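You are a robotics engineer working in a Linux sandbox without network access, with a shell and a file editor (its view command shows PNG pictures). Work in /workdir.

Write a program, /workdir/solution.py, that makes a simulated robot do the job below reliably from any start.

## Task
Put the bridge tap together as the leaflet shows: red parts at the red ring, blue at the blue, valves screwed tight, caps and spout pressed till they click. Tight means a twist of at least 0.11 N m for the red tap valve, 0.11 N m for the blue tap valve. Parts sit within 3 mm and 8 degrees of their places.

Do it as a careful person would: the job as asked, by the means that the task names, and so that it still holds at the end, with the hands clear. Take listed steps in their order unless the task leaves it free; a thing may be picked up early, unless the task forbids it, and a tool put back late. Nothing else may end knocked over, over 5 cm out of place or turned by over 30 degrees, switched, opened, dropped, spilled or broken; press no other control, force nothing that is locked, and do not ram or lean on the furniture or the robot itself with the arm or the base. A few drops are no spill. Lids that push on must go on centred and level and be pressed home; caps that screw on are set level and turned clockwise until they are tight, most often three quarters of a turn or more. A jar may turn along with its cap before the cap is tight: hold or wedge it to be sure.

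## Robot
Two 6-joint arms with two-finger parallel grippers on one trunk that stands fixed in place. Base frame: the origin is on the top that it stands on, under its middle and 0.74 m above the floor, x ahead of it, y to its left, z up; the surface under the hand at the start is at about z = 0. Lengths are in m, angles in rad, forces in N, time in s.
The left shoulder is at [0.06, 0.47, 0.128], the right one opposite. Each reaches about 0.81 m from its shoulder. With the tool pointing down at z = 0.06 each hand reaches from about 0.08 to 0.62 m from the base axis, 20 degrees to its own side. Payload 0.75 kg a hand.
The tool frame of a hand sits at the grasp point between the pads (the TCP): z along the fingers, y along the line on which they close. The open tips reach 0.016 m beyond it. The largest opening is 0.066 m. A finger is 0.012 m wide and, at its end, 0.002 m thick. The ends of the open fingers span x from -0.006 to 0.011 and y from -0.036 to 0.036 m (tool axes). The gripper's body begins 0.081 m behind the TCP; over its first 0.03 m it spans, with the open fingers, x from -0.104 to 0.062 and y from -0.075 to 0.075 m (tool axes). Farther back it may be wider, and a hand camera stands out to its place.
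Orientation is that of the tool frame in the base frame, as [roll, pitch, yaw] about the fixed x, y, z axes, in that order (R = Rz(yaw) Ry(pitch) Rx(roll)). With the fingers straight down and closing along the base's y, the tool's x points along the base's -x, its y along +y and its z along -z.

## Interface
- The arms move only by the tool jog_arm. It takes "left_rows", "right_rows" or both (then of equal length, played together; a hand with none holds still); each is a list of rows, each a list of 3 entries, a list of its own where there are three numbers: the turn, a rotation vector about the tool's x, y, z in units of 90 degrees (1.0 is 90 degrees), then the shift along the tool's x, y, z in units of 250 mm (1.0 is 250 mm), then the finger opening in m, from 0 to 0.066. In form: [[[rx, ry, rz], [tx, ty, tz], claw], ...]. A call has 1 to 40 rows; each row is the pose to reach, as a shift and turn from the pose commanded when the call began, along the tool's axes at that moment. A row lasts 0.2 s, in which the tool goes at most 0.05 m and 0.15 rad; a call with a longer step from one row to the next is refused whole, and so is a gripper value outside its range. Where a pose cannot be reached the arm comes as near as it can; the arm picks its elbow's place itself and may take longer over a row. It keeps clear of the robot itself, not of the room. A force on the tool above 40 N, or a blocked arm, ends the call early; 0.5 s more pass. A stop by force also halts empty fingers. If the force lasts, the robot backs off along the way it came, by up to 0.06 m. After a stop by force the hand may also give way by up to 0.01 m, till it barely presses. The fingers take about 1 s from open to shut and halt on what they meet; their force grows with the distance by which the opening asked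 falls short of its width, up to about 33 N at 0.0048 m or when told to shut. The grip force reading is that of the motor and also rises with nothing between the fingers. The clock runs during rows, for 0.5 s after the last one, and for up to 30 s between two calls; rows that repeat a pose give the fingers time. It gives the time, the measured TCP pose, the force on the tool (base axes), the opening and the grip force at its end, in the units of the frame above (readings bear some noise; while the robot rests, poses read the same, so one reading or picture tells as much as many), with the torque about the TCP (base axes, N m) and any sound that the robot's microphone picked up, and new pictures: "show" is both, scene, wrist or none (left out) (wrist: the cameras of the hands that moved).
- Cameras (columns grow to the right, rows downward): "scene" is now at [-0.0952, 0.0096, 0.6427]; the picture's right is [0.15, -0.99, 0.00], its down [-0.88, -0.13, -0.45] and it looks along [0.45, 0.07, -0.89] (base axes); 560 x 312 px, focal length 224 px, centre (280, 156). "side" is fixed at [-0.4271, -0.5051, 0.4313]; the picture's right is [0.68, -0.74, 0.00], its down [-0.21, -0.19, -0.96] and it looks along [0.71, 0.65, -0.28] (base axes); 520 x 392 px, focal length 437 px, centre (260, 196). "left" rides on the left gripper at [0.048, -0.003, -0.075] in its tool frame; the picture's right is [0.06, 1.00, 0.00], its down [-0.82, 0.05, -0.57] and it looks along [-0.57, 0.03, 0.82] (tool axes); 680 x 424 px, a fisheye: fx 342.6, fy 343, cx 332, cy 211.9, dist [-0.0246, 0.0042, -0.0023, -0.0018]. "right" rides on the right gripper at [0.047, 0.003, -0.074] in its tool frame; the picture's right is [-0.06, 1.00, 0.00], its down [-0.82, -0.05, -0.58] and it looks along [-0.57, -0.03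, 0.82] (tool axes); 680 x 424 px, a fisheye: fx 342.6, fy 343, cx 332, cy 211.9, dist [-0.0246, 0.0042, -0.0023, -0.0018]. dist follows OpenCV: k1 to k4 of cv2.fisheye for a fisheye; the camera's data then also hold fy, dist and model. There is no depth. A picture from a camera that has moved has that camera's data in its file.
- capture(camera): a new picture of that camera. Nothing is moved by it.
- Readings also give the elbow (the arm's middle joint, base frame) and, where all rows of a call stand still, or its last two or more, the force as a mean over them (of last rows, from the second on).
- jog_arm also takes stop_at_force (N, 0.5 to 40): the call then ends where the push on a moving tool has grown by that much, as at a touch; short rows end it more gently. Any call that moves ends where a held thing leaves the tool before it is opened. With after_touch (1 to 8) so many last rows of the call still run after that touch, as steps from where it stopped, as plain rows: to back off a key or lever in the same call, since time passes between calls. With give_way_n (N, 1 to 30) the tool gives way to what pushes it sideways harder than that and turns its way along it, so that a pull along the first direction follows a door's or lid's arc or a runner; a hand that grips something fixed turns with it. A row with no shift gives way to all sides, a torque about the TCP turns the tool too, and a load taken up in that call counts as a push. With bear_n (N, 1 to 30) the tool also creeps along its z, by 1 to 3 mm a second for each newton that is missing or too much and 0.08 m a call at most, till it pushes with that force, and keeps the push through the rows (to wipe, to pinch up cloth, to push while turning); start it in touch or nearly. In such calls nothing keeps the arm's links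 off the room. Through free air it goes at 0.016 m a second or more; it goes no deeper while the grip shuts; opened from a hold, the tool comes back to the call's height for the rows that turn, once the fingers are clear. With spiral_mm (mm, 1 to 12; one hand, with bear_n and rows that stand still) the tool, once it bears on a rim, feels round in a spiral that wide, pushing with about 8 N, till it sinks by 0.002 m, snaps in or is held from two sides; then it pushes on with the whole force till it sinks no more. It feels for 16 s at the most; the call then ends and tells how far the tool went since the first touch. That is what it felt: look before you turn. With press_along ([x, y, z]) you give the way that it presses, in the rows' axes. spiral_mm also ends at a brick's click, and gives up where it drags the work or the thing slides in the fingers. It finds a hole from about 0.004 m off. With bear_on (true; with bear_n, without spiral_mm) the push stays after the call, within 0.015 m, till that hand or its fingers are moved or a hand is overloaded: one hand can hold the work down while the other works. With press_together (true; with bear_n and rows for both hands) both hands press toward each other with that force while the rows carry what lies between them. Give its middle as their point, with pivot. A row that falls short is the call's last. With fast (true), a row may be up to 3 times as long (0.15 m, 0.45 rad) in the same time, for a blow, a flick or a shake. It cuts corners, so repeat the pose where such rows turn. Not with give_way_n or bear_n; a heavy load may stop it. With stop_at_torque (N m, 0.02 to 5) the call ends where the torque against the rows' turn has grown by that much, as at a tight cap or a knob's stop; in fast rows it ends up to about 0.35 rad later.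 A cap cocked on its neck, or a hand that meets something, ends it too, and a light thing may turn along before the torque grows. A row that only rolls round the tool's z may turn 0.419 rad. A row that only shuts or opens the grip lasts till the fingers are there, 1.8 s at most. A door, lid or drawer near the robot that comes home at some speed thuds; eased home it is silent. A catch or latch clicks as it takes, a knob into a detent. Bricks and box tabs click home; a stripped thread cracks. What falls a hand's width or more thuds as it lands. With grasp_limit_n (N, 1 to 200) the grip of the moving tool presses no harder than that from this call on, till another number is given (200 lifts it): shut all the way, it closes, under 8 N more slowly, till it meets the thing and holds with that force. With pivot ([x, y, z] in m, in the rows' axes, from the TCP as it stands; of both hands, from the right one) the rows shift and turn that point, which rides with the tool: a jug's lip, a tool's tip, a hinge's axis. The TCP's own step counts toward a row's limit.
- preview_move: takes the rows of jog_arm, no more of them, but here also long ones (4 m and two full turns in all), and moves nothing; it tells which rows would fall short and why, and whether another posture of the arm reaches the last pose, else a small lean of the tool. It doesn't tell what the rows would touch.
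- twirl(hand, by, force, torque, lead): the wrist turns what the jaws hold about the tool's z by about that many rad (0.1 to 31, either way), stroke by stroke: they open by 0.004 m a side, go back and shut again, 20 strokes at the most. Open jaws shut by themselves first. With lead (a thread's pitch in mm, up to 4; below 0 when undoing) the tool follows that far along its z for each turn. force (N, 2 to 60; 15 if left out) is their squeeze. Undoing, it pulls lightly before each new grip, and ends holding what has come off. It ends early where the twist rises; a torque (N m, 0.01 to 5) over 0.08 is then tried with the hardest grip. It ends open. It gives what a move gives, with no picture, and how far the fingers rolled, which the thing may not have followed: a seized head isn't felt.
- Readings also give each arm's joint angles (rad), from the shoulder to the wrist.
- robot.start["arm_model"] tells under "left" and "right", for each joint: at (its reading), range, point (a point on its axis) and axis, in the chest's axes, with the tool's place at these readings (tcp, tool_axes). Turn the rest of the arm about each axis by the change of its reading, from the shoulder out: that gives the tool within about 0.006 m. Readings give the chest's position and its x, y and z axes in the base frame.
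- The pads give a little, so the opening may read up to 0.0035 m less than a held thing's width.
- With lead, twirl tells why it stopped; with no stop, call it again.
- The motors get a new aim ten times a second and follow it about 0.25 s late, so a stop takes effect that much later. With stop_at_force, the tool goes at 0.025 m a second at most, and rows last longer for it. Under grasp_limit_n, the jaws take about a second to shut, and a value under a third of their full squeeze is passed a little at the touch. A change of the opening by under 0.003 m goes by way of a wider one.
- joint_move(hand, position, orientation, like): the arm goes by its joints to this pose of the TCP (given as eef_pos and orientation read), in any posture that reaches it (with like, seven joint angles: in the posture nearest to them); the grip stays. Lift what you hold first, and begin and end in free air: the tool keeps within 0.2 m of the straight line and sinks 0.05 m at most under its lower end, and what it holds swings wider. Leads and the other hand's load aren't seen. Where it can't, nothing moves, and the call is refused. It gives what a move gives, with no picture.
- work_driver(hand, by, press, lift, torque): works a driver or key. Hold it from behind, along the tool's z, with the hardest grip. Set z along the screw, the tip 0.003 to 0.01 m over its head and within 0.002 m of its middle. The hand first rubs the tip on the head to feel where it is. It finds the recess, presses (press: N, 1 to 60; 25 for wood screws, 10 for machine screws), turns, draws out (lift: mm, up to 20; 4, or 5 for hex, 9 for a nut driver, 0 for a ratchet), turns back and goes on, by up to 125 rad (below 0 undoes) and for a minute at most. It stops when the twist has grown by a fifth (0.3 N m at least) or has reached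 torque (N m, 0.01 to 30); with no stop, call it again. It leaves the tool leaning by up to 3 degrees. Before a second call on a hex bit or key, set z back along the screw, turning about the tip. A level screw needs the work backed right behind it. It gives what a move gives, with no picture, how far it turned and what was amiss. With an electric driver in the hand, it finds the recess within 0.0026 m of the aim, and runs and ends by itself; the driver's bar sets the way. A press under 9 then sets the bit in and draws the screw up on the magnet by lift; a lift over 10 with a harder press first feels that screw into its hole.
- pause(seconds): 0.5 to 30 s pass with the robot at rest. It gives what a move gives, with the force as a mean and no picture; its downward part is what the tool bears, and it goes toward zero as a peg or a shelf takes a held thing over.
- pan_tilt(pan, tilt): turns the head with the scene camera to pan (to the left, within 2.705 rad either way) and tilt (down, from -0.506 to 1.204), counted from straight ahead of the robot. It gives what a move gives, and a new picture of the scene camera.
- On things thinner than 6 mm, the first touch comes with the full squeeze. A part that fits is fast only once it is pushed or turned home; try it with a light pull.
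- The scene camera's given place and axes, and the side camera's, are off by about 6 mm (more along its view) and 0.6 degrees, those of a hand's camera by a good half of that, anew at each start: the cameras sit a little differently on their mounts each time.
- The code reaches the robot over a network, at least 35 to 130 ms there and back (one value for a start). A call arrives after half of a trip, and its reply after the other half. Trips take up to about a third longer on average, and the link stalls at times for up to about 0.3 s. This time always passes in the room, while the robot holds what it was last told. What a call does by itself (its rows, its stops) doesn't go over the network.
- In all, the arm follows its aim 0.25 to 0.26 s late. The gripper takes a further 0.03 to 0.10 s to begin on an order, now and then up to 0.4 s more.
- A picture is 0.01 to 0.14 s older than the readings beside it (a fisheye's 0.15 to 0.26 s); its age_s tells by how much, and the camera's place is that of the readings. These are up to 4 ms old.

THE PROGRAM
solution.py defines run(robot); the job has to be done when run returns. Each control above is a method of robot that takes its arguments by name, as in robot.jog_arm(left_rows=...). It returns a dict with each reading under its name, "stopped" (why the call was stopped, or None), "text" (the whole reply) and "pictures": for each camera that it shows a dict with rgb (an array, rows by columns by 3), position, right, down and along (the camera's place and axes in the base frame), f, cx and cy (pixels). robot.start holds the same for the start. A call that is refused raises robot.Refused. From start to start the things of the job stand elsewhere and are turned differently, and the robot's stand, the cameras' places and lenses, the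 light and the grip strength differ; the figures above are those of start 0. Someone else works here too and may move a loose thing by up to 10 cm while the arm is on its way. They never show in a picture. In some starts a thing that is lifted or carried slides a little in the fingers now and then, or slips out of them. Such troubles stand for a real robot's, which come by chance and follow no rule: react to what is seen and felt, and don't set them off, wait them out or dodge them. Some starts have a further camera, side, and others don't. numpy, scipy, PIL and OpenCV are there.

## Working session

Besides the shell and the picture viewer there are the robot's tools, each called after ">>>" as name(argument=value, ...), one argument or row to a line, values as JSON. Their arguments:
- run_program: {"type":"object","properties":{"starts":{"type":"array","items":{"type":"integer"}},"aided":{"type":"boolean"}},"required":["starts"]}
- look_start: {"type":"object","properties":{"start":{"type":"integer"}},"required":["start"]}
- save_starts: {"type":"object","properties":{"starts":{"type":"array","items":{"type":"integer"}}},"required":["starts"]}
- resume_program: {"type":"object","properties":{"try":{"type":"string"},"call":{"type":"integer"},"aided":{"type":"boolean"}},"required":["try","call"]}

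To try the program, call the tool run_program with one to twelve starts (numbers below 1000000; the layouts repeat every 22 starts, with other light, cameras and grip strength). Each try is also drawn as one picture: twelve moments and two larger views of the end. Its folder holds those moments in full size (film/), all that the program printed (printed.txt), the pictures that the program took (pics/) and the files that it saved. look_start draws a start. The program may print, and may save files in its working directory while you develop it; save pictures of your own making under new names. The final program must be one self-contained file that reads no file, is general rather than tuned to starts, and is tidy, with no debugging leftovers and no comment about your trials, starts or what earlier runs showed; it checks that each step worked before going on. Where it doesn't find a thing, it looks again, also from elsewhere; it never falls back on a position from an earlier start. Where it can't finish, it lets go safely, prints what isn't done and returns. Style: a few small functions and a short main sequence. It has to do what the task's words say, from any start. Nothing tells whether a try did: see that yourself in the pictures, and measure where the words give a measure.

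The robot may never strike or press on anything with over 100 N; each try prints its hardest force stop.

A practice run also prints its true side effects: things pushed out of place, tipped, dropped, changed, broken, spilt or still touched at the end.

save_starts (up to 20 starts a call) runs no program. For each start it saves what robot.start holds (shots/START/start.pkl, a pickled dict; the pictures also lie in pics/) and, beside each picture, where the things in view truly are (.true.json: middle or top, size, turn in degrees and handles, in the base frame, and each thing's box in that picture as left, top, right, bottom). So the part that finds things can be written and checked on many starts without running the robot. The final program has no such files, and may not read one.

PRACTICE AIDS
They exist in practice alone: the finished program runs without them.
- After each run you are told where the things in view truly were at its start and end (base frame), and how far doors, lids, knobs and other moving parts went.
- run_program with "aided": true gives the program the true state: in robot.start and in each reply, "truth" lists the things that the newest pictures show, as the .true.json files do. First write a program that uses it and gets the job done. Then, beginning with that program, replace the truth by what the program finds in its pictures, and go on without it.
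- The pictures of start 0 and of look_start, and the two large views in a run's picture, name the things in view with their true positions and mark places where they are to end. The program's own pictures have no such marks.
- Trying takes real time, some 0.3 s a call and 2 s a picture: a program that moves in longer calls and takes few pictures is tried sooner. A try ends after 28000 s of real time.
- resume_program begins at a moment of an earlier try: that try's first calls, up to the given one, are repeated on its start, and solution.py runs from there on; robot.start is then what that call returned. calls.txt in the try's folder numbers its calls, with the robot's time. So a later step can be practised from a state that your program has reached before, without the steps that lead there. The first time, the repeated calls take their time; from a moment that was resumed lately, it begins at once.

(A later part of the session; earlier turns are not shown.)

```bash
cd /workdir; wc -l src/*; cat src/70_work.py
```

```text
  109 src/10_geometry.py
   75 src/20_shapes.py
  110 src/22_models.py
  185 src/30_view.py
  142 src/35_search.py
  199 src/40_arm.py
  154 src/50_bench.py
  148 src/60_survey.py
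  410 src/70_work.py
 1532 total


# ---------------------------------------------------------------- taking and moving parts

def rests(bench, shape, turns):
    """Poses in which a shape, turned in one of some ways, can be left on a free level spot."""
    turns = frame(-apply(turns, [shape.middle])[:, 0]) @ turns
    turns = raised(turns, -apply(turns, shape.cloud)[..., 2].min(1))
    poses = products(frame(lattice((0.1, -0.35, 0.005), (0.45, 0.5, 0.005), 0.035)), turns)
    gaps = bench.obstacles(-1).query(apply(poses, shape.cloud[::11]), distance_upper_bound=0.03)[0].min(1)
    return poses[np.argsort(np.random.default_rng(0).random(len(poses)) * MM - np.minimum(gaps, 0.03))[:150]]


def lying(kind):
    """The ways to leave a part: upright, or on its side, from where it may drop onto its foot."""
    return products(about("z", circle(12)), about("y", DEG * np.array([-90, 90] if kind is SPOUTS else [0, 80, 90])))


def grasp_costs(bench, part, poses, floor=0.0):
    """For each arm, each of some poses of a part and each grasp, how hard it is to take or leave the part so."""
    kind = part.kind
    own = [cramp(KDTree(kind.shape.cloud), backed(kind.grasps, way), hand_cloud(kind.opening), -1) for way in (0, 0.025, 0.05)]
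    bench.parts.remove(part)
    costs = [bench.costs(arm, kind, poses[:, None] @ kind.grasps, floor) for arm in bench.arms]
    bench.parts.append(part)
    return costs + np.max(own, 0)


def seat_costs(bench, kind):
    """The spout may go in pointing elsewhere, at the cost of turning it afterwards, which needs room."""
    if kind is not SPOUTS:
        return np.zeros(len(kind.seats))
    angles = bearing(kind.seats[:, :, 0])
    sweep = apply(bench.body @ SOCKET @ about("z", np.outer(angles, np.linspace(0.1, 1, 10))), SPOUT.tubes[-1].grid[-2])
    return (angles != 0) * (6 + abs(angles) + 30 * (bench.obstacles().query(sweep)[0].min((1, 2)) < 0.008))


def plan(bench, part, place):
    """The cost, arm and grasp of the best way to bring a part to a place; and a pose to leave it in first, or None."""
    kind = part.kind
    take = grasp_costs(bench, part, part.pose[None], part.cloud[:, 2].min())
    seats = bench.body @ place @ kind.seats
    put = grasp_costs(bench, part, seats) + seat_costs(bench, kind)[:, None]
    tipped = products(raised(seats, kind.lift), kind.grasps, about("y", [-0.11, 0.11]))  # a part may tip so far in the grip
    put += 12 * np.isinf([arm.effort(tipped) for arm in bench.arms]).reshape(*put.shape, 2).any(-1)
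    put = put.min(1, keepdims=True)
    put += (kind.tilts / (0.35 if kind is HEADS else 0.6)) ** 2 + bench.variety(put.shape)
    total, stops, detour = take + put, [None], 25 if kind is SPOUTS else 10
    if total.min() > detour + 6:
        stops += list(rests(bench, kind.shape, lying(kind)))
        between = grasp_costs(bench, part, np.array(stops[1:]), 0.005)
        onward = (between + put).min((0, 2), keepdims=True).clip(0, 30) + 3 * lean(np.array(stops[1:]))[:, None]
        total = np.concatenate([total, detour + take + between + onward / 2], 1)
    arm, stop, grasp = np.unravel_index(total.argmin(), total.shape)
    return total.min(), part, bench.arms[arm], kind.grasps[grasp], stops[stop]


def take_hold(bench, arm, part, grasp):
    """Takes a last look at a part and grips it. Gives the tool's goal."""
    kind = part.kind
    arm.claw = kind.opening
    bench.travel(arm, backed(part.pose @ grasp, 0.05))
    fit = Fit([arm.look()], kind.shape, part.pose, (3, 3, 1.5, 0.5, 0.5, 2), frame(part.middle))
    grip = fit.pose @ grasp
    arm.shunned.append(grip)
    if fit.quality < 0.28:
        raise Trouble(f"the {kind.name} is no longer where it was")
    arm.line(backed(grip, 0.025))
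    arm.correct()
    arm.line(grip, 0.012)
    if arm.bears(9):
        grip = raised(grip, min(arm.lag[2], 0.004))
        arm.line(grip)
    elif length(arm.lag) > 0.0025:
        arm.correct()
        arm.line(grip)
    if length(arm.lag) > 0.007 or abs(arm.grip(0) - kind.width) > 0.0045:
        raise Trouble(f"the fingers did not close well on the {kind.name}")
    arm.shunned.pop()
    arm.load = Part(kind, part.colour, inverse(arm.pose) @ fit.pose)
    arm.load.pose[1, 3] -= apply(arm.load.pose, origin(grasp))[1]
    return grip


def pick(bench, arm, part, grasp):
    """Lifts a part. If that fails, the part has to be found anew."""
    try:
        arm.line(raised(take_hold(bench, arm, part, grasp), part.kind.lift), 0.007)
    finally:
        bench.parts.remove(part)
    if part.kind is not SPOUTS:
        arm.look_at_load((2, 0.7, 1.5, 1, 2.5, 2))


def let_go(arm):
    """Opens the fingers a little and draws the hand back. Gives the part that was held, where it was left."""
    part, arm.load = arm.load and dataclasses.replace(arm.load, pose=arm.pose @ arm.load.pose), None
    arm.grip(min(arm.reading("grip_width") + 0.016, OPEN))
    arm.goal, arm.trim = arm.joints, np.zeros(3)
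    with contextlib.suppress(Trouble):
        arm.line(backed(arm.pose, 0.05), 0.012)
    return part


def lower(arm, goal, end, force, step=0.003):
    """Goes down in steps to a height over a goal, or till the load bears with some force or clicks.

    Gives how far off the goal the load has landed.
    """
    landing = arm.miss(goal)
    for height in np.r_[np.arange(origin(arm.forward(arm.goal) - goal)[2] - step, end + MM, -step), end]:
        arm.line(raised(goal, height), 0.003)
        landing = arm.miss(goal) if arm.miss(goal)[2] < landing[2] - MM else landing
        if arm.load.fast or arm.bears(force):
            break
    return np.r_[landing[:2], arm.miss(goal)[2]]


def set_down(bench, arm, rest):
    """Leaves the load on the bench and notes how it has come to lie."""
    goal = rest @ inverse(arm.load.pose)
    bench.travel(arm, raised(goal, 0.03))
    arm.line(raised(goal, 0.011), 0.006)
    lower(arm, goal, -0.015, 7)
    inspect(bench, examine(bench, np.minimum(let_go(arm).middle, (1, 1, 0.04))))


# ---------------------------------------------------------------- putting parts on

AT_SOCKET = raised(SOCKET, 0.015), 0.15, 1.0


def see_body(bench, view, spot):
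    """The body's pose as a view of a spot on it has it."""
    fit = Fit([view], bench.tap, bench.body, (4, 4, 1, 0.5, 0.5, 1), bench.body @ spot)
    if fit.quality < 0.22:
        bench.body_seen = False
        raise Trouble("the tap's body is no longer where it was")
    return fit.pose


def views_of_tap(bench, arm, stances):
    """Views of spots on the tap, each from a distance and slant, with the cameras' poses in the body's frame."""
    views = []
    for spot, *stance in stances:
        views.append(bench.look_at(arm, origin(bench.body @ spot), views, *stance))
    bench.doubt[18:, 18:] += np.diag([0.002, 0.002, 0.015]) ** 2  # the work on the body shifts it a little
    for view, (spot, *_) in zip(views, stances):
        seen = best_fit([view], bench.tap, bench.body, (3, 3, 2, 0.7, 0.7, 1.5), bench.body @ spot)
        if seen.quality > 0.33:
            bench.learn(arm, seen)
        view.pose, view.play = inverse(seen.pose) @ view.pose, 0.25
    return views


def sight(bench, arm, seat):
    """Brings the load near its seat, so that the hand's camera sees both. Gives the tool's pose that would seat it."""
    kind, goal = arm.load.kind, bench.body @ seat @ inverse(arm.load.pose)
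    top = raised(seat, kind.lift - 0.016)
    shifts = np.outer(np.arange(-0.04, 0.12, 0.008), unit(np.cross(UP, goal[:3, 1])))
    poses = products(frame(shifts), raised(goal, kind.lift + np.array([0, 0.02, 0.04])))
    costs = arm.effort(poses) + cramp(bench.obstacles(), poses, arm.cloud, 0) + length(origin(poses - goal)) / 0.04
    bench.travel(arm, poses[np.argmin(costs + abs(origin(inverse(poses) @ bench.body @ top)[:, 0] - 0.034) / 0.008)])
    goal = see_body(bench, arm.look_at_load((1, 0.5, 1, 0.7, 1.5, 1)), top) @ seat @ inverse(arm.load.pose)
    if arm.miss(goal)[2] < kind.lift - 0.01:
        arm.line(raised(arm.pose, kind.lift - arm.miss(goal)[2]))
    arm.line(raised(goal, max(arm.miss(goal)[2], kind.lift) - 0.002))
    return goal


def watch(bench, arm):
    """The other hand's camera measures where the held spout is. Gives its pose in the body's frame."""
    views = views_of_tap(bench, bench.other(arm), [AT_SOCKET] * 2)
    tool = inverse(bench.body) @ arm.pose
    guess, *swung = tool @ about("y", np.array([0, -0.25, 0.25, -0.5, 0.5])) @ arm.load.pose
    fit = best_fit(views, SPOUT, guess, (4, 3, 4, 2, 3, 2), tool, swung)
    if fit.quality < SEEN:
        raise Trouble("the spout does not sit right in the fingers")
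    arm.load.pose = inverse(tool) @ fit.pose
    return fit.pose


def sight_spout(bench, arm, seat):
    """The spout hides its socket from the hand that holds it, so it is brought down under the other hand's eye."""
    goal = bench.body @ seat @ inverse(arm.load.pose)
    if length(origin(arm.pose - goal)) > SPOUTS.lift:
        bench.travel(arm, raised(goal, SPOUTS.lift))
    for _ in range(4):
        miss = difference(watch(bench, arm), raised(seat, SPOUTS.entry + 0.012))
        goal = bench.body @ seat @ inverse(arm.load.pose)
        if length(miss[:3]) < 0.008 and length(miss[3:]) < 3 * DEG:
            break
        arm.line(raised(goal, max(miss[2], 0) + SPOUTS.entry + 0.015), 0.008)
        arm.line(raised(goal, SPOUTS.entry + 0.012), 0.008)
    return goal


def best_seat(bench, arm, place):
    kind = arm.load.kind
    goals = bench.body @ place @ kind.seats @ inverse(arm.load.pose)
    costs = bench.costs(arm, kind, goals) + seat_costs(bench, kind) + 0.3 * length(difference(goals, arm.pose))
    if costs.min() > 30:
        raise Trouble(f"the {kind.name} can't be put on as it is held")
    return place @ kind.seats[costs.argmin()]


def press(arm, goal):
    """Presses the load home. Gives the height over the goal at which it stays."""
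    return lower(arm, goal, *((-0.025, 22) if arm.load.kind.clicks else (-0.006, 10)), 0.004)[2]


def catch(misses):
    """The chance that a part goes in when it lands so far beside its seat."""
    return np.exp(-(length(misses[..., :2]) / 0.0018) ** 4)


def thread_on(bench, arm, seat):
    """Lowers the load onto its seat. Where it meets a rim it is lifted and tried where the way in is then most likely."""
    kind = arm.load.kind
    offsets = bench.random.normal(size=(600, 3)) * (0.0025, 0.0025, 0)
    chances, rim = np.ones(len(offsets)), -np.inf if kind.clicks else 0.012
    for attempt in range(14):
        offset = offsets[np.argmax(catch(offsets - offsets[:, None]) @ chances)] * (attempt > 0)
        goal = frame(offset) @ (sight_spout if kind is SPOUTS else sight)(bench, arm, seat)
        for gap in (0.011, 0.007):
            arm.line(raised(goal, kind.entry + gap), 0.006)
            arm.correct(0.6)
        landing = offset + lower(arm, goal, kind.entry - 0.015, 8)
        chances, rim = chances ** 0.97 * (1 - 0.85 * catch(offsets - landing)), max(rim, min(landing[2], 0.007))
        if landing[2] < kind.entry - 0.005 and not arm.load.fast and (kind is not SPOUTS or is_in(watch(bench, arm), seat, kind)):
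            bench.park()
            askew = kind is SPOUTS and abs(difference(arm.pose @ arm.load.pose, bench.body)[5]) > 3 * DEG  # the click would lock it so
            height = lower(arm, goal, 0.004, 7)[2] if askew else press(arm, goal)
            if kind is SPOUTS or height < rim - 0.004:
                return
        if arm.load.fast:
            return
        arm.line(raised(goal, kind.entry + 0.014), 0.008)
    raise Trouble(f"the {kind.name} does not go on")


def bring(bench, kind, colour, place):
    """Puts a part on its place on the body, by way of new grips where one won't do."""
    for _ in range(5):
        cost, part, arm, grasp, rest = min((plan(bench, part, place) for part in find(bench, kind, colour, place)), key=lambda way: way[0])
        if cost > 70:
            bench.parts.remove(part)
            raise Trouble(f"no hand can take the {kind.name} as it lies")
        pick(bench, arm, part, grasp)
        if rest is None:
            thread_on(bench, arm, best_seat(bench, arm, place))
            bench.parts.append(let_go(arm))
            return bench.parts[-1]
        set_down(bench, arm, rest)
    raise Trouble(f"the {kind.name} can't be got into a good grip")


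# ---------------------------------------------------------------- making parts fast

STROKE, TIGHT = 2 * np.pi / 3, 0.11


def reach_hexagon(bench, hexagon):
    """Brings open fingers down around a valve, so that they have room for a stroke. Gives the arm."""
    starts = pointing(origin(bench.body @ hexagon), circle(24))
    strokes = starts[:, None] @ about("z", np.linspace(0, STROKE + 0.3, 9))
    costs = np.array([bench.costs(arm, VALVES, strokes).max(1) for arm in bench.arms])
    if not np.isfinite(costs.min()):
        raise Trouble("no hand reaches the valve from above")
    arm, start = bench.arms[costs.min(1).argmin()], starts[costs.min(0).argmin()]
    arm.claw = VALVES.opening
    bench.travel(arm, raised(start, 0.05))
    start[:3, 3] = origin(see_body(bench, arm.look(), hexagon) @ hexagon)
    arm.line(raised(start, 0.02))
    arm.correct()
    arm.line(start, 0.01)
    return arm


def turn(arm, angle, pace, torque):
    """Turns the hand clockwise. Tells whether it met that torque on the way."""
    arm.follow(arm.goal + np.outer(np.linspace(0, angle, int(angle / pace) + 1)[1:], np.eye(6)[5]), stop_at_torque=torque)
    return "torque" in (arm.reply["stopped"] or "")


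def centre_of_turn(poses):
    """Where the middle lines of the pads cross at two poses. Turning about any other point would drag the tap along."""
    return np.linalg.solve(poses[:, :2, 1], dot(poses[:, :2, 1], poses[:, :2, 3]))


def screw_tight(bench, valve, place):
    """Turns a valve by its hexagon, a third of a turn at a time, till it twice takes well over the twist that is asked."""
    for height in (0.027, 0.023, 0.022):
        arm = reach_hexagon(bench, raised(place, height))
        start = arm.forward(arm.goal)
        for _ in range(13):
            if abs(arm.grip(0) - VALVES.width) > 0.0025:
                break
            before = arm.pose
            valve.fast = turn(arm, STROKE, 0.13, 1.4 * TIGHT) and turn(arm, 0.3, 0.03, 1.8 * TIGHT)
            if not arm.sure:
                break
            start[:2, 3] = centre_of_turn(np.array([before, arm.pose]))
            arm.grip(VALVES.opening)
            arm.follow(arm.paced([arm.goal, arm.solve(start)]))
        let_go(arm)
        if valve.fast:
            return


def adjust(bench, part, seat):
    """Grips a part on its place, rights it, turns it toward its seat as far as one grip allows, and there presses it home."""
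    kind, shares = part.kind, np.linspace(0, 1, 9)
    angle = difference(bench.body @ seat, part.pose)[5]
    costs = np.maximum.accumulate(grasp_costs(bench, part, part.pose @ about("z", shares * angle)), 1)
    costs += ((shares < 1) * (28 - 20 * shares))[:, None] + (kind.tilts / 0.6) ** 2
    index, stop, grasp = np.unravel_index(costs.argmin(), costs.shape)
    if costs.min() > 50:
        raise Trouble(f"no hand can take the {kind.name} where it sits")
    arm, grasp, turns = bench.arms[index], kind.grasps[grasp], about("z", eased(abs(angle) / 0.06) * shares[stop] * angle)
    way = upright(take_hold(bench, arm, part, grasp) @ inverse(grasp)) @ turns @ grasp
    bench.parts.remove(part)
    arm.line(way[0], 0.004)
    if arm.follow(arm.solve(way)) and shares[stop] == 1:
        press(arm, raised(way[-1], origin(bench.body @ seat - part.pose)[2]))
    bench.parts.append(dataclasses.replace(let_go(arm), pose=upright(part.pose) @ turns[-1]))
    return bench.parts[-1]


def measure(bench, part, seats):
    """Looks from two sides at a part on the tap. Gives the nearest of some seats and how far the part is off it."""
    arm, shape = min(bench.arms, key=lambda arm: length(origin(arm.pose) - part.middle)), part.kind.shape
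    guess = seats[0] @ about("z", bearing((inverse(bench.body @ seats[0]) @ part.pose)[:, 0]))
    stances = [(guess @ frame(shape.middle), 0.09 + shape.size / 2, 0.5)] * 2
    if shape is SPOUT:
        stances = [AT_SOCKET, (guess @ ARCH[20], 0.09, 0.3), AT_SOCKET]
    fit = best_fit(views_of_tap(bench, arm, stances), shape, guess, (0.7, 0.7, 2.5, 1.5, 1.5, 5))
    if fit.quality < SEEN or origin(fit.pose - guess)[2] < -0.006:
        bench.parts.remove(part)
        raise Trouble(f"the {part.kind.name} is not seen on the tap")
    part.pose, misses = bench.body @ fit.pose, difference(fit.pose, seats)
    return seats[length(misses).argmin()], misses[length(misses).argmin()]


def install(bench, kind, colour, place):
    """Brings a part to its place, makes it fast, and checks that it sits right."""
    seats = raised(place, -0.006 * (kind is VALVES)) @ kind.seats[:1 if kind is SPOUTS else None]
    bench.mount((kind, colour))
    part, locked = find(bench, kind, colour, place)[0], False
    for attempt in range(7):
        if locked or attempt == 4 and kind is not VALVES or not is_in(part.pose, bench.body @ seats[0], kind):
            part = bring(bench, kind, colour, place)
        if kind is VALVES:
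            screw_tight(bench, part, place)
        seat, miss = measure(bench, part, seats)
        aligned = kind not in (HEADS, SPOUTS) or abs(miss[5]) < 4.5 * DEG
        if aligned and miss[2] < 0.004 and (part.fast or kind in (SHROUDS, HEADS)):
            part.pose = bench.body @ seat @ about("z", miss[5])
            return bench.mount((kind, colour), part)
        locked = kind is SPOUTS and part.fast and not aligned
        if kind is not VALVES and not locked and is_in(part.pose, bench.body @ seat, kind):
            part = adjust(bench, part, seat if kind in (HEADS, SPOUTS) else seat @ about("z", miss[5]))
    if kind is not SPOUTS:
        bench.parts.remove(part)
    raise Trouble(f"the {kind.name} does not sit right on the tap")


# ---------------------------------------------------------------- the job

def recover(bench):
    """Puts down what is held and frees the hands."""
    for arm in bench.arms:
        load = arm.load
        if load and any(is_in(arm.pose @ load.pose, bench.body @ place @ kind.seats[0], kind) for kind, _, place in STEPS if kind is load.kind):
            bench.parts.append(let_go(arm))
        elif load:
            as_held = pointing((0, 0, 0), circle(6), (0, 0.4)) @ load.pose
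            poses = rests(bench, load.kind.shape, np.r_[lying(load.kind), as_held])
            costs = bench.costs(arm, load.kind, poses @ inverse(load.pose), 0.005)
            unsteady = 1 - (abs(poses[:, 2, 0]) if load.kind is SPOUTS else poses[:, 2, 2])
            set_down(bench, arm, poses[np.argmin(costs + 10 * np.sqrt(abs(unsteady)))])
        elif arm.claw < OPEN and not np.allclose(arm.goal, PARKED):
            let_go(arm)


def persist(bench, step, *details):
    """Does a step; after trouble it frees the hands, looks the bench over and tries again. Tells whether it worked."""
    for bench.failures in range(8):
        try:
            if bench.failures:
                recover(bench)
                survey(bench)
            step(bench, *details)
            return True
        except Exception as trouble:  # whatever went wrong, the hands must still be freed
            print(f"Trouble: {trouble}.")
    return False


STEPS = [(kind, colour, post) for kind in KINDS[:4] for colour, post in POSTS.items()] + [(SPOUTS, "middle", SOCKET)]
STEPS += [step for step in STEPS if step[0] is HEADS]  # a touch can turn a head, so both are checked again


def run(robot):
    bench = Bench(robot)
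    get_ready(bench)
    left = list(itertools.dropwhile(lambda step: persist(bench, install, *step), STEPS))
    persist(bench, recover)
    persist(bench, Bench.park)
    print("Not done: " + ", ".join({f"{colour} {kind.name}": 0 for kind, colour, _ in left}) if left else "The tap is together.")
```

```bash
cd /workdir; cat src/40_arm.py src/50_bench.py
```

```text
# ---------------------------------------------------------------- the arms

UPPER_ARM, FOREARM, HAND, CRANK = 0.30585, 0.3, 0.1997, 0.19595
SHOULDERS = {"left": np.array([0.06, 0.47, 0.128]), "right": np.array([0.06, -0.47, 0.128])}
LOWEST, HIGHEST = np.array([(-2.9, 2.9), (-1.7, 1.17), (0.55, 3.0), (-2.1, 2.1), (0.2, 2.1), (-2.95, 2.95)]).T
PARKED = np.array([0, -0.31, 1.65, 0, 1.8, 0])
OPEN = 0.066


def eased(rows):
    """Shares of a way that takes so many rows at full pace, with a slow start and end."""
    steps = np.r_[0.3, np.ones(int(rows)), 0.5, 0.2, 0.05]
    return np.cumsum(steps) / steps.sum()


class Arm:
    """One arm. Its poses and joints are true ones: the readings with the joints' offsets and the shoulder's shift added."""

    def __init__(self, robot, name, errors):
        self.robot, self.name, self.reply = robot, name, robot.start
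        self.shoulder = SHOULDERS[name]
        self.offsets, self.shift, self.slack, self.trim = errors[:6], errors[6:], np.zeros(3), np.zeros(3)
        self.aim, self.sure, self.goal, self.claw = self.read_pose, False, self.joints, OPEN
        self.given_mount = self.mount = inverse(self.read_pose) @ camera_pose(robot.start["pictures"][name])
        self.load, self.shunned = None, []

    def forward(self, joints):
        waist, lift, bend, twist, pitch, roll = np.moveaxis(joints, -1, 0)
        return (frame(self.shoulder + self.shift) @ about("z", waist) @ about("y", lift + CRANK) @ frame(UPPER_ARM * UP)
                @ about("y", bend - CRANK) @ frame(FOREARM * UP)
                @ about("z", twist) @ about("y", pitch) @ about("z", roll) @ frame(HAND * UP))

    def solve(self, pose):
        """The joints for a pose; where it is too far, those of the stretched arm."""
        wrist = origin(pose) - HAND * pose[..., :3, 2] - self.shoulder - self.shift
        bend = np.arccos(np.clip((length(wrist) ** 2 - UPPER_ARM ** 2 - FOREARM ** 2) / (2 * UPPER_ARM * FOREARM), -1, 1))
        lift = (np.arctan2(length(wrist[..., :2]), wrist[..., 2])
                - np.arctan2(FOREARM * np.sin(bend), UPPER_ARM + FOREARM * np.cos(bend)))
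        hand = about("y", -lift - bend) @ about("z", -bearing(wrist)) @ pose
        return np.stack([bearing(wrist), lift - CRANK, bend + CRANK, bearing(hand[..., 2]), lean(hand),
                         np.arctan2(hand[..., 2, 1], -hand[..., 2, 0])], -1)

    def effort(self, poses):
        """How awkward poses are for this arm: endless beyond its joints' ranges, high where it is stretched or has failed."""
        joints = self.solve(poses)
        _, _, bend, twist, _, roll = np.moveaxis(joints, -1, 0)
        effort = (np.maximum(1.5 - bend, 0) / 0.4) ** 2 + 0.5 * twist ** 2 + 0.05 * roll ** 2
        effort += sum(12 * np.exp(-length(difference(poses, pose) / np.repeat([0.03, 0.4], 3)) ** 2) for pose in self.shunned)
        play = np.minimum(joints - LOWEST, HIGHEST - joints).min(-1)
        return np.where(play > 0, effort + 8 * np.maximum(1 - play / 0.18, 0) ** 2, np.inf)

    def reading(self, what):
        return self.reply[f"{self.name}_{what}"]

    @property
    def read_pose(self):
        return frame(self.reading("eef_pos"), Rotation.from_euler("xyz", self.reading("orientation")).as_rotvec())

    @property
    def joints(self):
        return self.solve(frame(self.shift) @ self.read_pose) + self.offsets

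    @property
    def pose(self):
        return self.forward(self.joints)

    @property
    def lag(self):
        return self.miss(self.forward(self.goal))

    def miss(self, goal):
        """How far the tool, or else the foot of its load, is off where a pose of the tool would have it."""
        return origin((self.pose - goal) @ (self.load.pose if self.load else np.eye(4)))

    def bears(self, force):
        """Whether something under the hand holds it back with more than that force."""
        return self.lag[2] > 0.002 and self.reading("force")[2] > force

    @property
    def cloud(self):
        return hand_cloud(self.claw) if self.load is None else np.r_[hand_cloud(self.load.kind.width), self.load.cloud[::5]]

    @property
    def bulk(self):
        """Points around the hand, its load and the forearm, as far as the other arm has to keep off."""
        waist, lift = self.joints[:2]
        elbow = self.shoulder + apply(about("z", waist) @ about("y", lift + CRANK), UPPER_ARM * UP)
        forearm = polyline([origin(backed(self.pose, HAND)), elbow], 0.02)
        shell = unit(lattice((-1, -1, -1), (1, 1, 1), 1))[:, None]
        return np.concatenate([*(apply(self.pose, self.cloud[::2]) + 0.025 * shell), *(forearm + 0.065 * shell)])

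    def aim_for(self, joints):
        """What to ask for, so that weight and friction leave the arm there; slack is the way each big joint last turned."""
        out = UPPER_ARM * np.sin(joints[1] + CRANK) + FOREARM * np.sin(joints[1] + joints[2])
        sag = 1e-3 * (np.array([0, 43 * out, 8]) - self.slack * (1.2, 31 * out, 7))
        return frame(self.trim - self.shift) @ self.forward(joints - self.offsets - np.r_[sag, 0, 0, 0])

    def follow(self, path, **options):
        """Goes through joint values. Tells whether nothing stopped it."""
        aims = [self.aim]
        for joints in path:
            self.slack = np.clip(self.slack + (joints - self.goal)[:3] / 0.002, -1, 1)
            self.goal = joints
            step = difference(self.aim_for(joints), aims[-1])
            count = int(max(length(step[:3]) / 0.047, length(step[3:]) / 0.145)) + 1
            aims.extend(nudged(aims[-1], np.outer(np.arange(1, count + 1) / count, step)))
        for first in range(0, len(aims) - 1, 40):
            rows = [[(step[3:] / (np.pi / 2)).tolist(), (step[:3] / 0.25).tolist(), float(self.claw)]
                    for step in difference(np.array(aims[first + 1:first + 41]), aims[first])]
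            self.reply = self.robot.jog_arm(**{f"{self.name}_rows": rows}, **options)
            if self.load and any(sound in self.reply["text"] for sound in ("snap", "click")):
                self.load.fast = True
            if self.reply["stopped"] or "out of reach" in self.reply["text"]:
                self.aim, self.sure, self.goal, self.trim = self.read_pose, False, self.joints, np.zeros(3)
                return False
        self.aim = aims[-1]
        return True

    def line(self, pose, pace=0.02):
        """Goes straight to a pose, at most pace a row."""
        start = self.forward(self.goal)
        step = difference(pose, start)
        shares = eased(max(length(step[:3]) / pace, length(step[3:]) / 0.1))
        arrived = self.follow(self.solve(nudged(start, np.outer(shares, step))))
        self.check_load()
        if not arrived:
            raise Trouble(f"the {self.name} hand was held up")

    def levelled(self, path):
        """A path of joint values with the wrist turned, as far as it goes, so that the load is not tipped on the way."""
        poses = self.forward(path)
        ups = poses[:, 2, :3]
        wanted = unit(np.linspace(ups[0], ups[-1], len(ups)))
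        turns = unit(np.cross(wanted, ups)) * np.arctan2(length(np.cross(wanted, ups)), dot(wanted, ups))[:, None]
        joints = self.solve(backed(backed(poses, HAND) @ frame(turn=turns), -HAND))
        return np.clip(path + wrapped(joints - path), np.minimum(path, LOWEST), np.maximum(path, HIGHEST))

    def paced(self, corners):
        """Joint values along legs between some, a row apart."""
        path = polyline(corners, 0.05)
        if self.load and self.load.kind is SPOUTS:
            path = self.levelled(path)
        steps = difference(self.forward(path[1:]), self.forward(path[:-1]))
        rows = np.r_[0, np.cumsum(np.maximum(length(steps[:, :3]) / (0.025 if self.load else 0.04), length(steps[:, 3:]) / 0.13))]
        return np.transpose([np.interp(eased(rows[-1]) * rows[-1], rows, joint) for joint in path.T])

    def correct(self, share=0.7):
        """In free air: from the next move on, makes up for what the tool has come to rest beside its goal."""
        self.trim = self.trim - np.multiply(share, self.lag)

    def reset(self):
        """In free air: gives the robot an aim that is known, if it takes one there."""
        self.goal, self.slack, self.trim = self.joints, np.zeros(3), np.zeros(3)
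        aim = self.aim_for(self.goal)
        with contextlib.suppress(self.robot.Refused):
            self.reply = self.robot.joint_move(hand=self.name, position=origin(aim).tolist(), like=list(self.reading("joint angles")),
                                               orientation=Rotation.from_matrix(aim[:3, :3]).as_euler("xyz").tolist())
            self.aim, self.sure = aim, True

    def grip(self, opening):
        self.claw = opening
        self.follow([self.goal])
        return self.reading("grip_width")

    def check_load(self):
        if self.load and self.reading("grip_width") < 0.004:
            lost, self.load = self.load, None
            raise Trouble(f"the {lost.kind.name} has left the fingers")

    def look(self):
        """A new view of the hand's camera, without the fingers."""
        picture = self.robot.capture(camera=self.name)["pictures"][self.name]
        readings = self.solve(frame(self.shift) @ camera_pose(picture) @ inverse(self.given_mount))
        tool = self.forward(readings + self.offsets)
        view = View(picture, tool @ self.mount)
        view.readings, view.tool = readings, tool
        for side in (1, -1):
            corners = view.pixels(apply(tool, (FINGER_COVER + (0, self.reading("grip_width") / 2, 0)) * (1, side, 1)))
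            view.hide(cv2.fillPoly(np.zeros(view.free.shape, np.uint8), [corners.astype(np.int32)], 1))
        return view

    def look_at_load(self, spread):
        """Measures how the load sits in the fingers. Gives the view, without the load."""
        view, shape = self.look(), self.load.kind.shape
        guess, *slid = raised(view.tool @ self.load.pose, -np.arange(0, shape.size / 2 + MM, 0.01))
        fit = best_fit([view], shape, guess, spread, view.tool @ frame(0.01 * UP), slid)
        if fit.quality < SEEN:
            raise Trouble(f"the {self.load.kind.name} does not sit right in the fingers")
        self.load.pose = inverse(view.tool) @ fit.pose
        view.hide(view.painted(shape, fit.pose))
        return view

    def find_mount(self):
        """Measures where the camera sits on the hand by the outline of the open fingers."""
        view = View(self.robot.capture(camera=self.name)["pictures"][self.name], self.given_mount)
        fit = Fit([view], Fingers(self.reading("grip_width")), np.eye(4), (3, 3, 4, 0.3, 0.3, 0.3))
        self.mount = inverse(fit.pose) @ self.given_mount


# ---------------------------------------------------------------- the bench

ARM_BASE = MM * apply(about("z", circle(120)), polyline([(117, 0, 0), (117, 0, 82), (65, 0, 82), (65, 0, 145)], 8)).reshape(-1, 3)
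MAST = MM * np.r_[lattice((-30, -30, 0), (30, 30, 650), 12), lattice((-45, -45, 0), (45, 45, 60), 12)]
ROBOT = np.concatenate([MAST] + [ARM_BASE + shoulder * (1, 1, 0) for shoulder in SHOULDERS.values()])


def on_table(x, y, yaw):
    return frame([x, y, 0], yaw * UP)


def cramp(obstacles, poses, cloud, floor):
    """For each pose, a cost that grows as a hand comes near to the obstacles or the floor, and leaps where it would touch."""
    points = apply(poses, cloud)
    gaps = np.minimum(obstacles.query(points, distance_upper_bound=0.035)[0], points[..., 2] - floor + 0.007)
    room = (gaps - 0.003 - 0.06 * length(cloud[:, ::2] - (0.003, 0.016))).min(-1)
    return 4 * np.maximum(1 - room / 0.009, 0) ** 2 + 20 * (room < 0)


class Bench:
    """The robot and what is known of the table. A Kalman filter holds the arms' errors and the body's place."""

    def __init__(self, robot):
        self.robot = robot
        self.state = np.zeros(21)
        self.doubt = np.diag(np.r_[[0.015, 0.02, 0.02, 0.05, 0.05, 0.05, 0.004, 0.002, 0.005] * 2, 0, 0, 0] ** 2)
        self.arms = [Arm(robot, "left", self.state[:9]), Arm(robot, "right", self.state[9:18])]
        self.tap, self.mounted, self.parts, self.fixtures = BODY, {}, [], {}
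        self.walls, self.body_seen = np.zeros((0, 3)), False
        self.random, self.failures = np.random.default_rng(0), 0

    @property
    def body(self):
        return on_table(*self.state[18:])

    def guess_body(self, pose):
        self.state[18:] = *origin(pose)[:2], bearing(pose[:, 0])
        self.doubt[18:], self.doubt[:, 18:] = 0, 0
        self.doubt[18:, 18:] = np.diag([0.01, 0.01, 0.04]) ** 2

    def learn(self, arm, fit):
        """Takes in a sighting of the body."""
        view, first = fit.views[0], 9 * self.arms.index(arm)
        seen = inverse(view.tool) @ fit.pose

        def mismatch(state):
            tool = frame(state[first + 6:first + 9] - arm.shift) @ arm.forward(view.readings + state[first:first + 6])
            return difference(tool @ seen, on_table(*state[18:]))

        noise = fit.doubt + np.diag(np.repeat([0.7 * MM, 0.25 * DEG], 3) ** 2)
        state = self.state
        for _ in range(3):
            effect = np.transpose([mismatch(state + step) - mismatch(state) for step in 1e-5 * np.eye(21)]) / 1e-5
            gain = self.doubt @ effect.T @ np.linalg.inv(effect @ self.doubt @ effect.T + noise)
            state = self.state - gain @ (mismatch(state) + effect @ (self.state - state))
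        self.state[:] = state
        self.doubt -= gain @ effect @ self.doubt

    def mount(self, step, part=None):
        """Makes a part that is on the body a piece of the tap; the one that was so for this step counts as loose again."""
        if earlier := self.mounted.pop(step, None):
            self.parts.append(dataclasses.replace(earlier, pose=self.body @ earlier.pose))
        if part:
            self.parts.remove(part)
            self.mounted[step] = dataclasses.replace(part, pose=inverse(self.body) @ part.pose)
        tubes = [tube.moved(piece.pose) for piece in self.mounted.values() for tube in piece.kind.shape.tubes]
        self.tap = Shape(BODY.tubes + tubes, BODY.boxes)

    def variety(self, shape):
        """Random costs that grow with the failures, so that a choice which has failed is not made over and over."""
        return 2 * min(self.failures, 3) * self.random.random(shape)

    def other(self, arm):
        return self.arms[arm is self.arms[0]]

    def nearest_arm(self, place):
        return min(self.arms, key=lambda arm: length(place - arm.shoulder))

    def obstacles(self, above=0.016, arms=()):
        clouds = [apply(pose, shape.cloud) for shape, pose in {**self.fixtures, self.tap: self.body}.items()]
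        points = np.concatenate(clouds + [part.cloud for part in self.parts] + [self.walls, ROBOT] + [arm.bulk for arm in arms])
        return KDTree(points[points[:, 2] > above])

    def costs(self, arm, kind, poses, floor=0.0):
        """How hard it is for an arm to take or leave a part with its tool at these poses."""
        distinct, index = np.unique(poses.round(6).reshape(-1, 4, 4) + 0, axis=0, return_inverse=True)
        stations = [distinct, raised(distinct, kind.lift), backed(distinct, 0.05)]
        costs = np.mean([arm.effort(station) for station in stations], 0)
        hand, obstacles = hand_cloud(kind.opening), self.obstacles(max(floor + 0.004, 0.016))
        costs[apply(distinct, hand[::7])[..., 2].min(-1) < floor - 0.005] = np.inf
        able = np.isfinite(costs)
        costs[able] += np.max([cramp(obstacles, station[able], hand, floor) for station in stations], 0)
        return costs[index].reshape(poses.shape[:-2])

    def route(self, arm, joints):
        """The shortest of some ways over the things that keeps well clear of them."""
        def exits(end):
            back = arm.solve(backed(arm.forward(end), 0.06))
            return [[end]] + [[end, start, start - np.eye(6)[1] * rise] for start in (end, back) for rise in (0.07, 0.15, 0.3, 0.6)]

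        paths = sorted((arm.paced(out + back[::-1]) for out in exits(arm.goal) for back in exits(joints)), key=len)
        obstacles, cloud, costs = self.obstacles(arms=[self.other(arm)]), arm.cloud, []
        for path in paths:
            poses = arm.forward(polyline(path, 0.03))
            near_end = np.min([length(difference(poses, end) * np.repeat([1, 0.1], 3)) for end in poses[[0, -1]]], 0)
            sunk = raised(poses, -np.minimum(near_end / 4, 0.012))
            costs.append((cramp(obstacles, sunk, cloud, 0.01) * np.minimum(near_end / 0.02, 1)).max() + 0.05 * len(path))
            if min(costs) <= 0.05 * len(path):
                break
        return paths[np.argmin(costs)]

    def go(self, arm, joints):
        for _ in range(3):
            if not arm.sure:
                arm.reset()
            arm.trim = np.zeros(3)
            arrived = arm.follow(self.route(arm, joints))
            arm.check_load()
            if arrived and arm.sure:
                return
        arm.shunned.append(arm.forward(joints))
        raise Trouble(f"the {arm.name} hand does not get where it should")

    def park(self, but=None):
        for arm in self.arms:
            if arm is not but and not arm.load and not np.allclose(arm.goal, PARKED):
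                self.go(arm, PARKED)

    def travel(self, arm, pose):
        self.park(but=arm)
        self.go(arm, arm.solve(pose))

    def look_at(self, arm, place, earlier=(), distance=0.12, slant=0.5):
        """A view of a place by an empty hand, from another side than the earlier views."""
        self.park(but=arm)
        poses = products(pointing(place, circle(20), np.arange(-1, 5) / 4), backed(frame([0.02, 0, 0]), distance + np.arange(4) * 0.035))
        rays, obstacles = origin(poses @ arm.mount) - place, self.obstacles(arms=[self.other(arm)])
        costs = arm.effort(poses) + 2 * cramp(obstacles, raised(poses, -0.01), np.r_[hand_cloud(OPEN), hand_cloud(0.02)], 0.09)
        costs += length(rays) / 0.03 + ((np.arccos(unit(rays)[:, 2]) - slant) / 0.25) ** 2
        costs += 8 * (obstacles.query(place + np.multiply.outer(np.linspace(0.3, 1, 20), rays))[0].min(0) < 0.018)
        costs += self.variety(len(poses))
        for view in earlier:
            costs += 25 * np.maximum(1 - length(unit(rays) - unit(origin(view.pose) - place)) / 0.85, 0) ** 2
        if not np.isfinite(costs.min()):
            raise Trouble("a place is out of the hands' sight")
        arm.claw = OPEN
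        self.travel(arm, poses[costs.argmin()])
        return arm.look()

    def look_twice(self, arm, place, *stance):
        first = self.look_at(arm, place, (), *stance)
        return [first, self.look_at(arm, place, [first], *stance)]
```

```bash
cd /workdir; cat src/60_survey.py src/35_search.py
```

```text
# ---------------------------------------------------------------- looking the bench over

def get_ready(bench):
    """Lifts the hands out of the scene camera's view and measures their cameras' mounts."""
    for arm in bench.arms:
        arm.reset()
        arm.follow(arm.paced([arm.goal, arm.goal - 0.15 * np.eye(6)[1], PARKED]))
        arm.find_mount()


def ring_vote(fit):
    """By how many pixels the rings' colours agree with the fitted body's sides."""
    view, vote = fit.views[0], 0
    for (colour, post), other in zip(POSTS.items(), reversed(POSTS)):
        ring = (view.painted(RING, fit.pose @ post) > 0) & (view.free > 0)
        vote += view.tints[colour][ring].sum() - view.tints[other][ring].sum()
    return vote


def measure_body(bench, guess):
    """Both hands look at the body from several sides: that tells its place, its sides and the arms' errors."""
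    bench.guess_body(guess)
    vote = 0
    for arm in bench.arms:
        views, sightings = [], 0
        while sightings < 4:
            if len(views) == 8:
                raise Trouble("the tap's body is not found")
            views.append(bench.look_at(arm, apply(bench.body, 0.07 * UP), views[-3:], 0.11 if sightings else 0.16))
            spread = (6, 6, 6, 1.5, 1.5, 2) if sightings else (10, 10, 10, 3, 3, 3)
            fit = Fit(views[-1:], bench.tap, bench.body, spread, backed(arm.pose, HAND))
            if fit.quality > 0.33:
                bench.learn(arm, fit)
                sightings, vote = sightings + 1, vote + ring_vote(fit)
    if abs(vote) < 100:
        raise Trouble("the rings' colours can't be told")
    bench.state[-1] += np.pi * (vote < 0)
    bench.body_seen = True


def measure_fixture(bench, shape, guess):
    middle = apply(guess, shape.tubes[0].grid.mean((0, 1)))
    return Fit(bench.look_twice(bench.nearest_arm(middle), middle, 0.2), shape, guess, (10, 10, 5, 0.7, 0.7, 2))


def measure_stand(bench, spout):
    """Measures the spout's stand, and whether the spout is on it."""
    stand = measure_fixture(bench, SPOUT_ON_STAND, spout.pose)
    fit = Fit(stand.views, SPOUT, stand.pose, (1, 1, 1, 0.5, 0.5, 2))
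    if fit.quality > 0.27:
        spout.pose, bench.fixtures[STAND] = fit.pose, stand.pose
    else:
        bench.parts.remove(spout)


def spots_left(bench, view):
    """Hides what is known in a view and gives the spots that remain."""
    for shape, pose in [(bench.tap, bench.body)] + [(part.kind.shape, part.pose) for part in bench.parts]:
        view.hide(view.painted(shape, pose), 7)
    return spots_in(view)


def may_lie(bench, part):
    """Whether a part rests on something and takes no other's place."""
    lowest = part.cloud[:, 2].min()
    borne = lowest < 0.02 or bench.obstacles().query(part.cloud)[0].min() < 0.012
    return borne and lowest > -0.009 and all(length(part.middle - other.middle) > 0.015 for other in bench.parts)


def examine(bench, place):
    """Looks at a place from several sides and notes the part that lies there. Gives other spots that show beside it."""
    views, spots, pair = [], [], []
    while not pair and len(views) < 2 + any(length(spot.place - place) < 0.04 for spot in spots):
        views.append(bench.look_at(bench.nearest_arm(place), place, views))
        views[-1].hide(views[-1].painted(BOARD, bench.fixtures[BOARD]), 5)
        new = spots_left(bench, views[-1])
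        pair, spots = same_spot(spots, new, place), spots + new
    if not pair or length((pair[0].place - place)[:2]) > 0.04:
        return pair[:1]
    part = recognise(pair)
    if part and may_lie(bench, part):
        bench.parts.append(part)
    return [spot for spot in spots_left(bench, views[-1]) if part and length(spot.place - place) < 0.08]


def inspect(bench, spots):
    """Examines each spot within reach that no known part accounts for."""
    tried, spots = [], sorted(spots, key=lambda spot: spot.place[1])
    while spots and len(tried) < 40:
        spot = spots.pop(0)
        place = spot.place
        on_bench = place[0] > (-0.12 if bench.failures else 0) and abs(place[1] - 0.03) < 0.63
        in_reach = on_bench and length(place - bench.nearest_arm(place).shoulder) < 0.72
        if in_reach and not any(map(spot.shows, bench.parts)) and all(length(place - other) > 0.015 for other in tried):
            tried.append(place)
            with contextlib.suppress(Trouble):
                spots = examine(bench, place) + spots


def survey(bench):
    """Finds what is new or has moved: roughly by the scene camera, then closely by the hands' cameras."""
    bench.park()
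    picture = bench.robot.pan_tilt(pan=0, tilt=1.0)["pictures"]["scene"]
    view = View(picture, camera_pose(picture))
    feet = view.places(view.grid[::3, ::3][bulky(view)[::3, ::3]], 0)
    bench.walls = (feet[abs(feet[:, 0] - 0.55) < 0.15, None] + lattice((0, 0, 0), (0, 0, 0.27), 0.012)).reshape(-1, 3)
    body = find_fixture(view, bench.tap, 0, bench.body if bench.body_seen else None)
    board = find_fixture(view, BOARD, 0, bench.fixtures.get(BOARD))
    stand = find_fixture(view, SPOUT_ON_STAND, 0.014, bench.fixtures.get(STAND))
    bench.fixtures = {BOARD: board, STAND: stand, **bench.fixtures}
    spout = Part(SPOUTS, "grey", bench.fixtures[STAND] if stand is None else stand)
    if all(part.kind is not SPOUTS for part in [*bench.parts, *bench.mounted.values()]):
        bench.parts.append(spout)
    if body is not None:
        measure_body(bench, body)
    if spout in bench.parts:
        measure_stand(bench, spout)
    if board is not None:
        bench.fixtures[BOARD] = measure_fixture(bench, BOARD, board).pose
    inspect(bench, spots_left(bench, view))


def look_around(bench):
    """Searches with the hands' cameras where the scene camera may not see."""
    spots = []
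    for place in [origin(bench.body), *lattice((0.15, -0.25, 0), (0.45, 0.4, 0), 0.3)]:
        for view in bench.look_twice(bench.nearest_arm(place), place, 0.22):
            spots += [spot for spot in spots_left(bench, view) if length(spot.place - place) < 0.25]
    inspect(bench, spots)


def is_in(pose, seat, kind):
    """Whether a part at that pose has found the way to its seat."""
    miss = origin(pose - seat)
    return length(miss[:2]) < 0.007 and miss[2] < 0.7 * kind.entry and lean(pose) < 10 * DEG


def find(bench, kind, colour, place):
    """The parts that may go to a place: the one that is on it, else the loose ones. If none is known, they are searched for."""
    for search in (None, survey, look_around):
        if search:
            search(bench)
        if parts := [part for part in bench.parts if part.kind is kind and part.colour in (colour, "grey")]:
            return [part for part in parts if length(origin(part.pose - bench.body @ place)[:2]) < 0.015] or parts
    bench.parts = [part for part in bench.parts if part.kind.coloured != kind.coloured]  # it may have been taken for one of these
    raise Trouble(f"no loose {kind.name} is in sight")


# ---------------------------------------------------------------- finding things in pictures

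@dataclasses.dataclass(eq=False)
class Spot:
    """A patch of a picture that may be a part."""
    view: View
    colour: str
    pixels: np.ndarray
    height: float = 0.02

    def at(self, height):
        return self.view.places(self.pixels.mean(0), np.expand_dims(height, -1))

    @property
    def place(self):
        return self.at(self.height)

    def shows(self, part):
        eye = origin(self.view.pose)
        return length(np.cross(part.cloud - eye, unit(self.place - eye))).min() < 0.005 + 0.01 * eye[2]


def disc(view, radius):
    return cv2.getStructuringElement(cv2.MORPH_ELLIPSE, (2 * max(int(radius * view.focus[0] / view.pose[2, 3]), 1) + 1,) * 2)


def bulky(view):
    """The mask of what is neither wood nor small enough for a part."""
    foreign = ndimage.binary_fill_holes(ndimage.binary_closing(sum(view.tints.values()), iterations=2))
    core = cv2.morphologyEx(np.uint8(foreign), cv2.MORPH_OPEN, disc(view, 0.027))
    return (cv2.dilate(core, disc(view, 0.009)) > 0) & foreign


def shiny(view):
    """The mask of what is light and near a glint."""
    light = view.rgb.max(2)
    glints = (light > 1.35) & (cv2.morphologyEx(light, cv2.MORPH_TOPHAT, disc(view, 0.007)) > 0.45)
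    return (cv2.dilate(np.uint8(glints), disc(view, 0.015)) > 0) & (light > 0.5)


def spots_in(view):
    """The small patches of red or blue that have the bench under them, and the shiny grey ones."""
    spots, large = [], bulky(view)
    for colour, mask in view.tints.items():
        grey = colour == "grey"
        mask = mask & (view.free > 0) & (shiny(view) & ~large if grey else True)
        labels, count = ndimage.label(cv2.dilate(np.uint8(mask), disc(view, 0.008 if grey else 0.003)))
        for label in range(1, count + 1):
            patch = (labels == label) & mask
            spot = Spot(view, colour, np.argwhere(patch)[:, ::-1])
            size = np.sqrt(len(spot.pixels)) * length(spot.place - origin(view.pose)) / view.focus[0]
            stands = not sample(np.uint8(large), view.pixels(spot.at([0, 0.03, 0.06]) * (1, 1, 0))).all()
            if 0.006 < size < (0.1 if grey else 0.04) and view.rgb[patch].max() > 0.4 and stands:
                spots.append(spot)
    return spots


def scan(view, shape, turns, places):
    """For each turn the place at which the contour lies best on the picture's edges; the best poses come first."""
    found = []
    for turn in turns:
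        points, course = shape.outline(apply(inverse(turn), origin(view.pose) - places.mean(0)))
        pixels, ahead = (view.pixels(apply(turn, points + step * course)[::max(len(points) // 60, 1)] + places[:, None])
                         for step in (0, MM))
        scores = view.agreement(pixels, unit(ahead - pixels), 2)
        found.append((scores.max(), frame(places[scores.argmax()]) @ turn))
    return [pose for _, pose in sorted(found, key=lambda entry: -entry[0])]


def find_fixture(view, shape, height, known):
    """The pose of a large thing that stands level anywhere before the robot; None if it is still at its known pose."""
    guesses = scan(view, shape, about("z", circle(60)), lattice((0.05, -0.45, height), (0.5, 0.55, height), 0.012))
    fit = functools.partial(Fit, [view], shape, spread=(5, 5, 5, 0.5, 0.5, 3))
    best = max(map(fit, guesses[:8]), key=lambda fit: fit.quality)
    if known is not None:
        change = difference(best.pose, known)
        if length(change[:2]) < 0.025 and abs(wrapped(change[5], np.pi)) < 4 * DEG or best.quality < fit(known).quality - 0.02:
            return None
    return best.pose


def attitudes(shape, tip):
    """The ways in which a shape can lie tipped so far, turned about its middle."""
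    spins = {HEAD: circle(24)[:6], SPOUT: circle(1 if tip else 36)}.get(shape, 0)
    return products(about("z", circle(int(1 + 23 * abs(np.sin(tip))))), about("y", tip), about("z", spins), frame(-shape.middle))


def likeness(fit, spots):
    """How well a fitted shape accounts for the colours about a spot, summed over the views."""
    total = 0
    for view, spot in zip(fit.views, spots):
        drawing = view.painted(fit.shape, fit.pose)
        near = (length(view.grid - spot.pixels.mean(0)) < 100) & (view.free > 0)
        numbers, looks = drawing[near], (view.features[near] - np.median(view.features[near], 0)) * (0.55, 1, 1)
        explained = sum((looks[numbers == n].sum(0) ** 2).sum() / (numbers == n).sum() for n in np.unique(numbers[numbers > 0]))
        total += explained * (drawing[tuple(spot.pixels.T[::-1])] > 0).mean() ** 2
    return total * fit.quality ** 1.5 * (1.25 if lean(fit.pose) < 6 * DEG else 1)


def shows_mouth(spot):
    """Whether there is a dark hole in a coloured spot."""
    view = spot.view
    inside = cv2.fillConvexPoly(np.zeros(view.free.shape, np.uint8), cv2.convexHull(spot.pixels), 1)
    light = cv2.GaussianBlur(view.rgb, (0, 0), 1).max(2) * inside
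    dark = cv2.morphologyEx(light, cv2.MORPH_BLACKHAT, disc(view, 0.007)) > 0.4 * (light + 0.1)
    return (dark & ndimage.binary_erosion(inside, iterations=3)).any()


def same_spot(spots, others, wanted):
    """A spot from each of two views that show one thing near a place, with their height set; none if there are none."""
    pairs = [(0.1, [])]
    for pair in itertools.product(spots, others):
        a, b = (spot.at(np.arange(0, 0.2, 0.002)) for spot in pair)
        best = length(a - b).argmin()
        if pair[0].colour == pair[1].colour and 0.1 < len(pair[0].pixels) / len(pair[1].pixels) < 10:
            miss = 2 * length(a - b)[best] + length((a - wanted) * (1, 1, 0.4))[best]
            pairs.append((miss, [dataclasses.replace(spot, height=a[best, 2]) for spot in pair]))
    return min(pairs, key=lambda entry: entry[0])[1]


def recognise(spots):
    """The part that two spots show, or None."""
    colour, mouth, large = spots[0].colour, any(map(shows_mouth, spots)), np.ptp(spots[0].pixels, axis=0).max() > 140
    views, fits = [spot.view for spot in spots], []
    for kind, tip in [(kind, tip) for kind in KINDS for tip in kind.tips if kind.coloured == (colour != "grey")]:
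        if kind is CAPS and (tip == 0 if mouth else tip > 2) or kind is SPOUTS and not large:
            continue
        shape, turns = kind.shape, attitudes(kind.shape, tip)
        for spot in spots:
            middle = spot.at(max(spot.height - 0.005, -apply(turns[0], shape.cloud)[:, 2].min()))
            guess = scan(spot.view, shape, turns, middle + shape.size * lattice((-0.5, -0.5, 0), (0.5, 0.5, 0), 0.035))[0]
            fit = Fit(views, shape, guess, (3, 3, 4) + (6 if tip % np.pi else 3,) * 2 + (6,), guess @ frame(shape.middle))
            favour = 1.4 if kind is VALVES else 1  # its collar alone looks much like a cap
            fits.append((favour * likeness(fit, spots), kind, fit))
    score, kind, fit = max(fits, key=lambda entry: entry[0])
    if lean(fit.pose) < 12 * DEG and kind is not VALVES:
        fit = Fit(views, kind.shape, upright(fit.pose), (2, 2, 2, 0.1, 0.1, 3))
    elif kind is SPOUTS:
        fit = best_fit(views, SPOUT, fit.pose, (3, 3, 3, 4, 4, 8))
    return Part(kind, colour, fit.pose) if fit.quality > 0.22 and score > 80 else None
```

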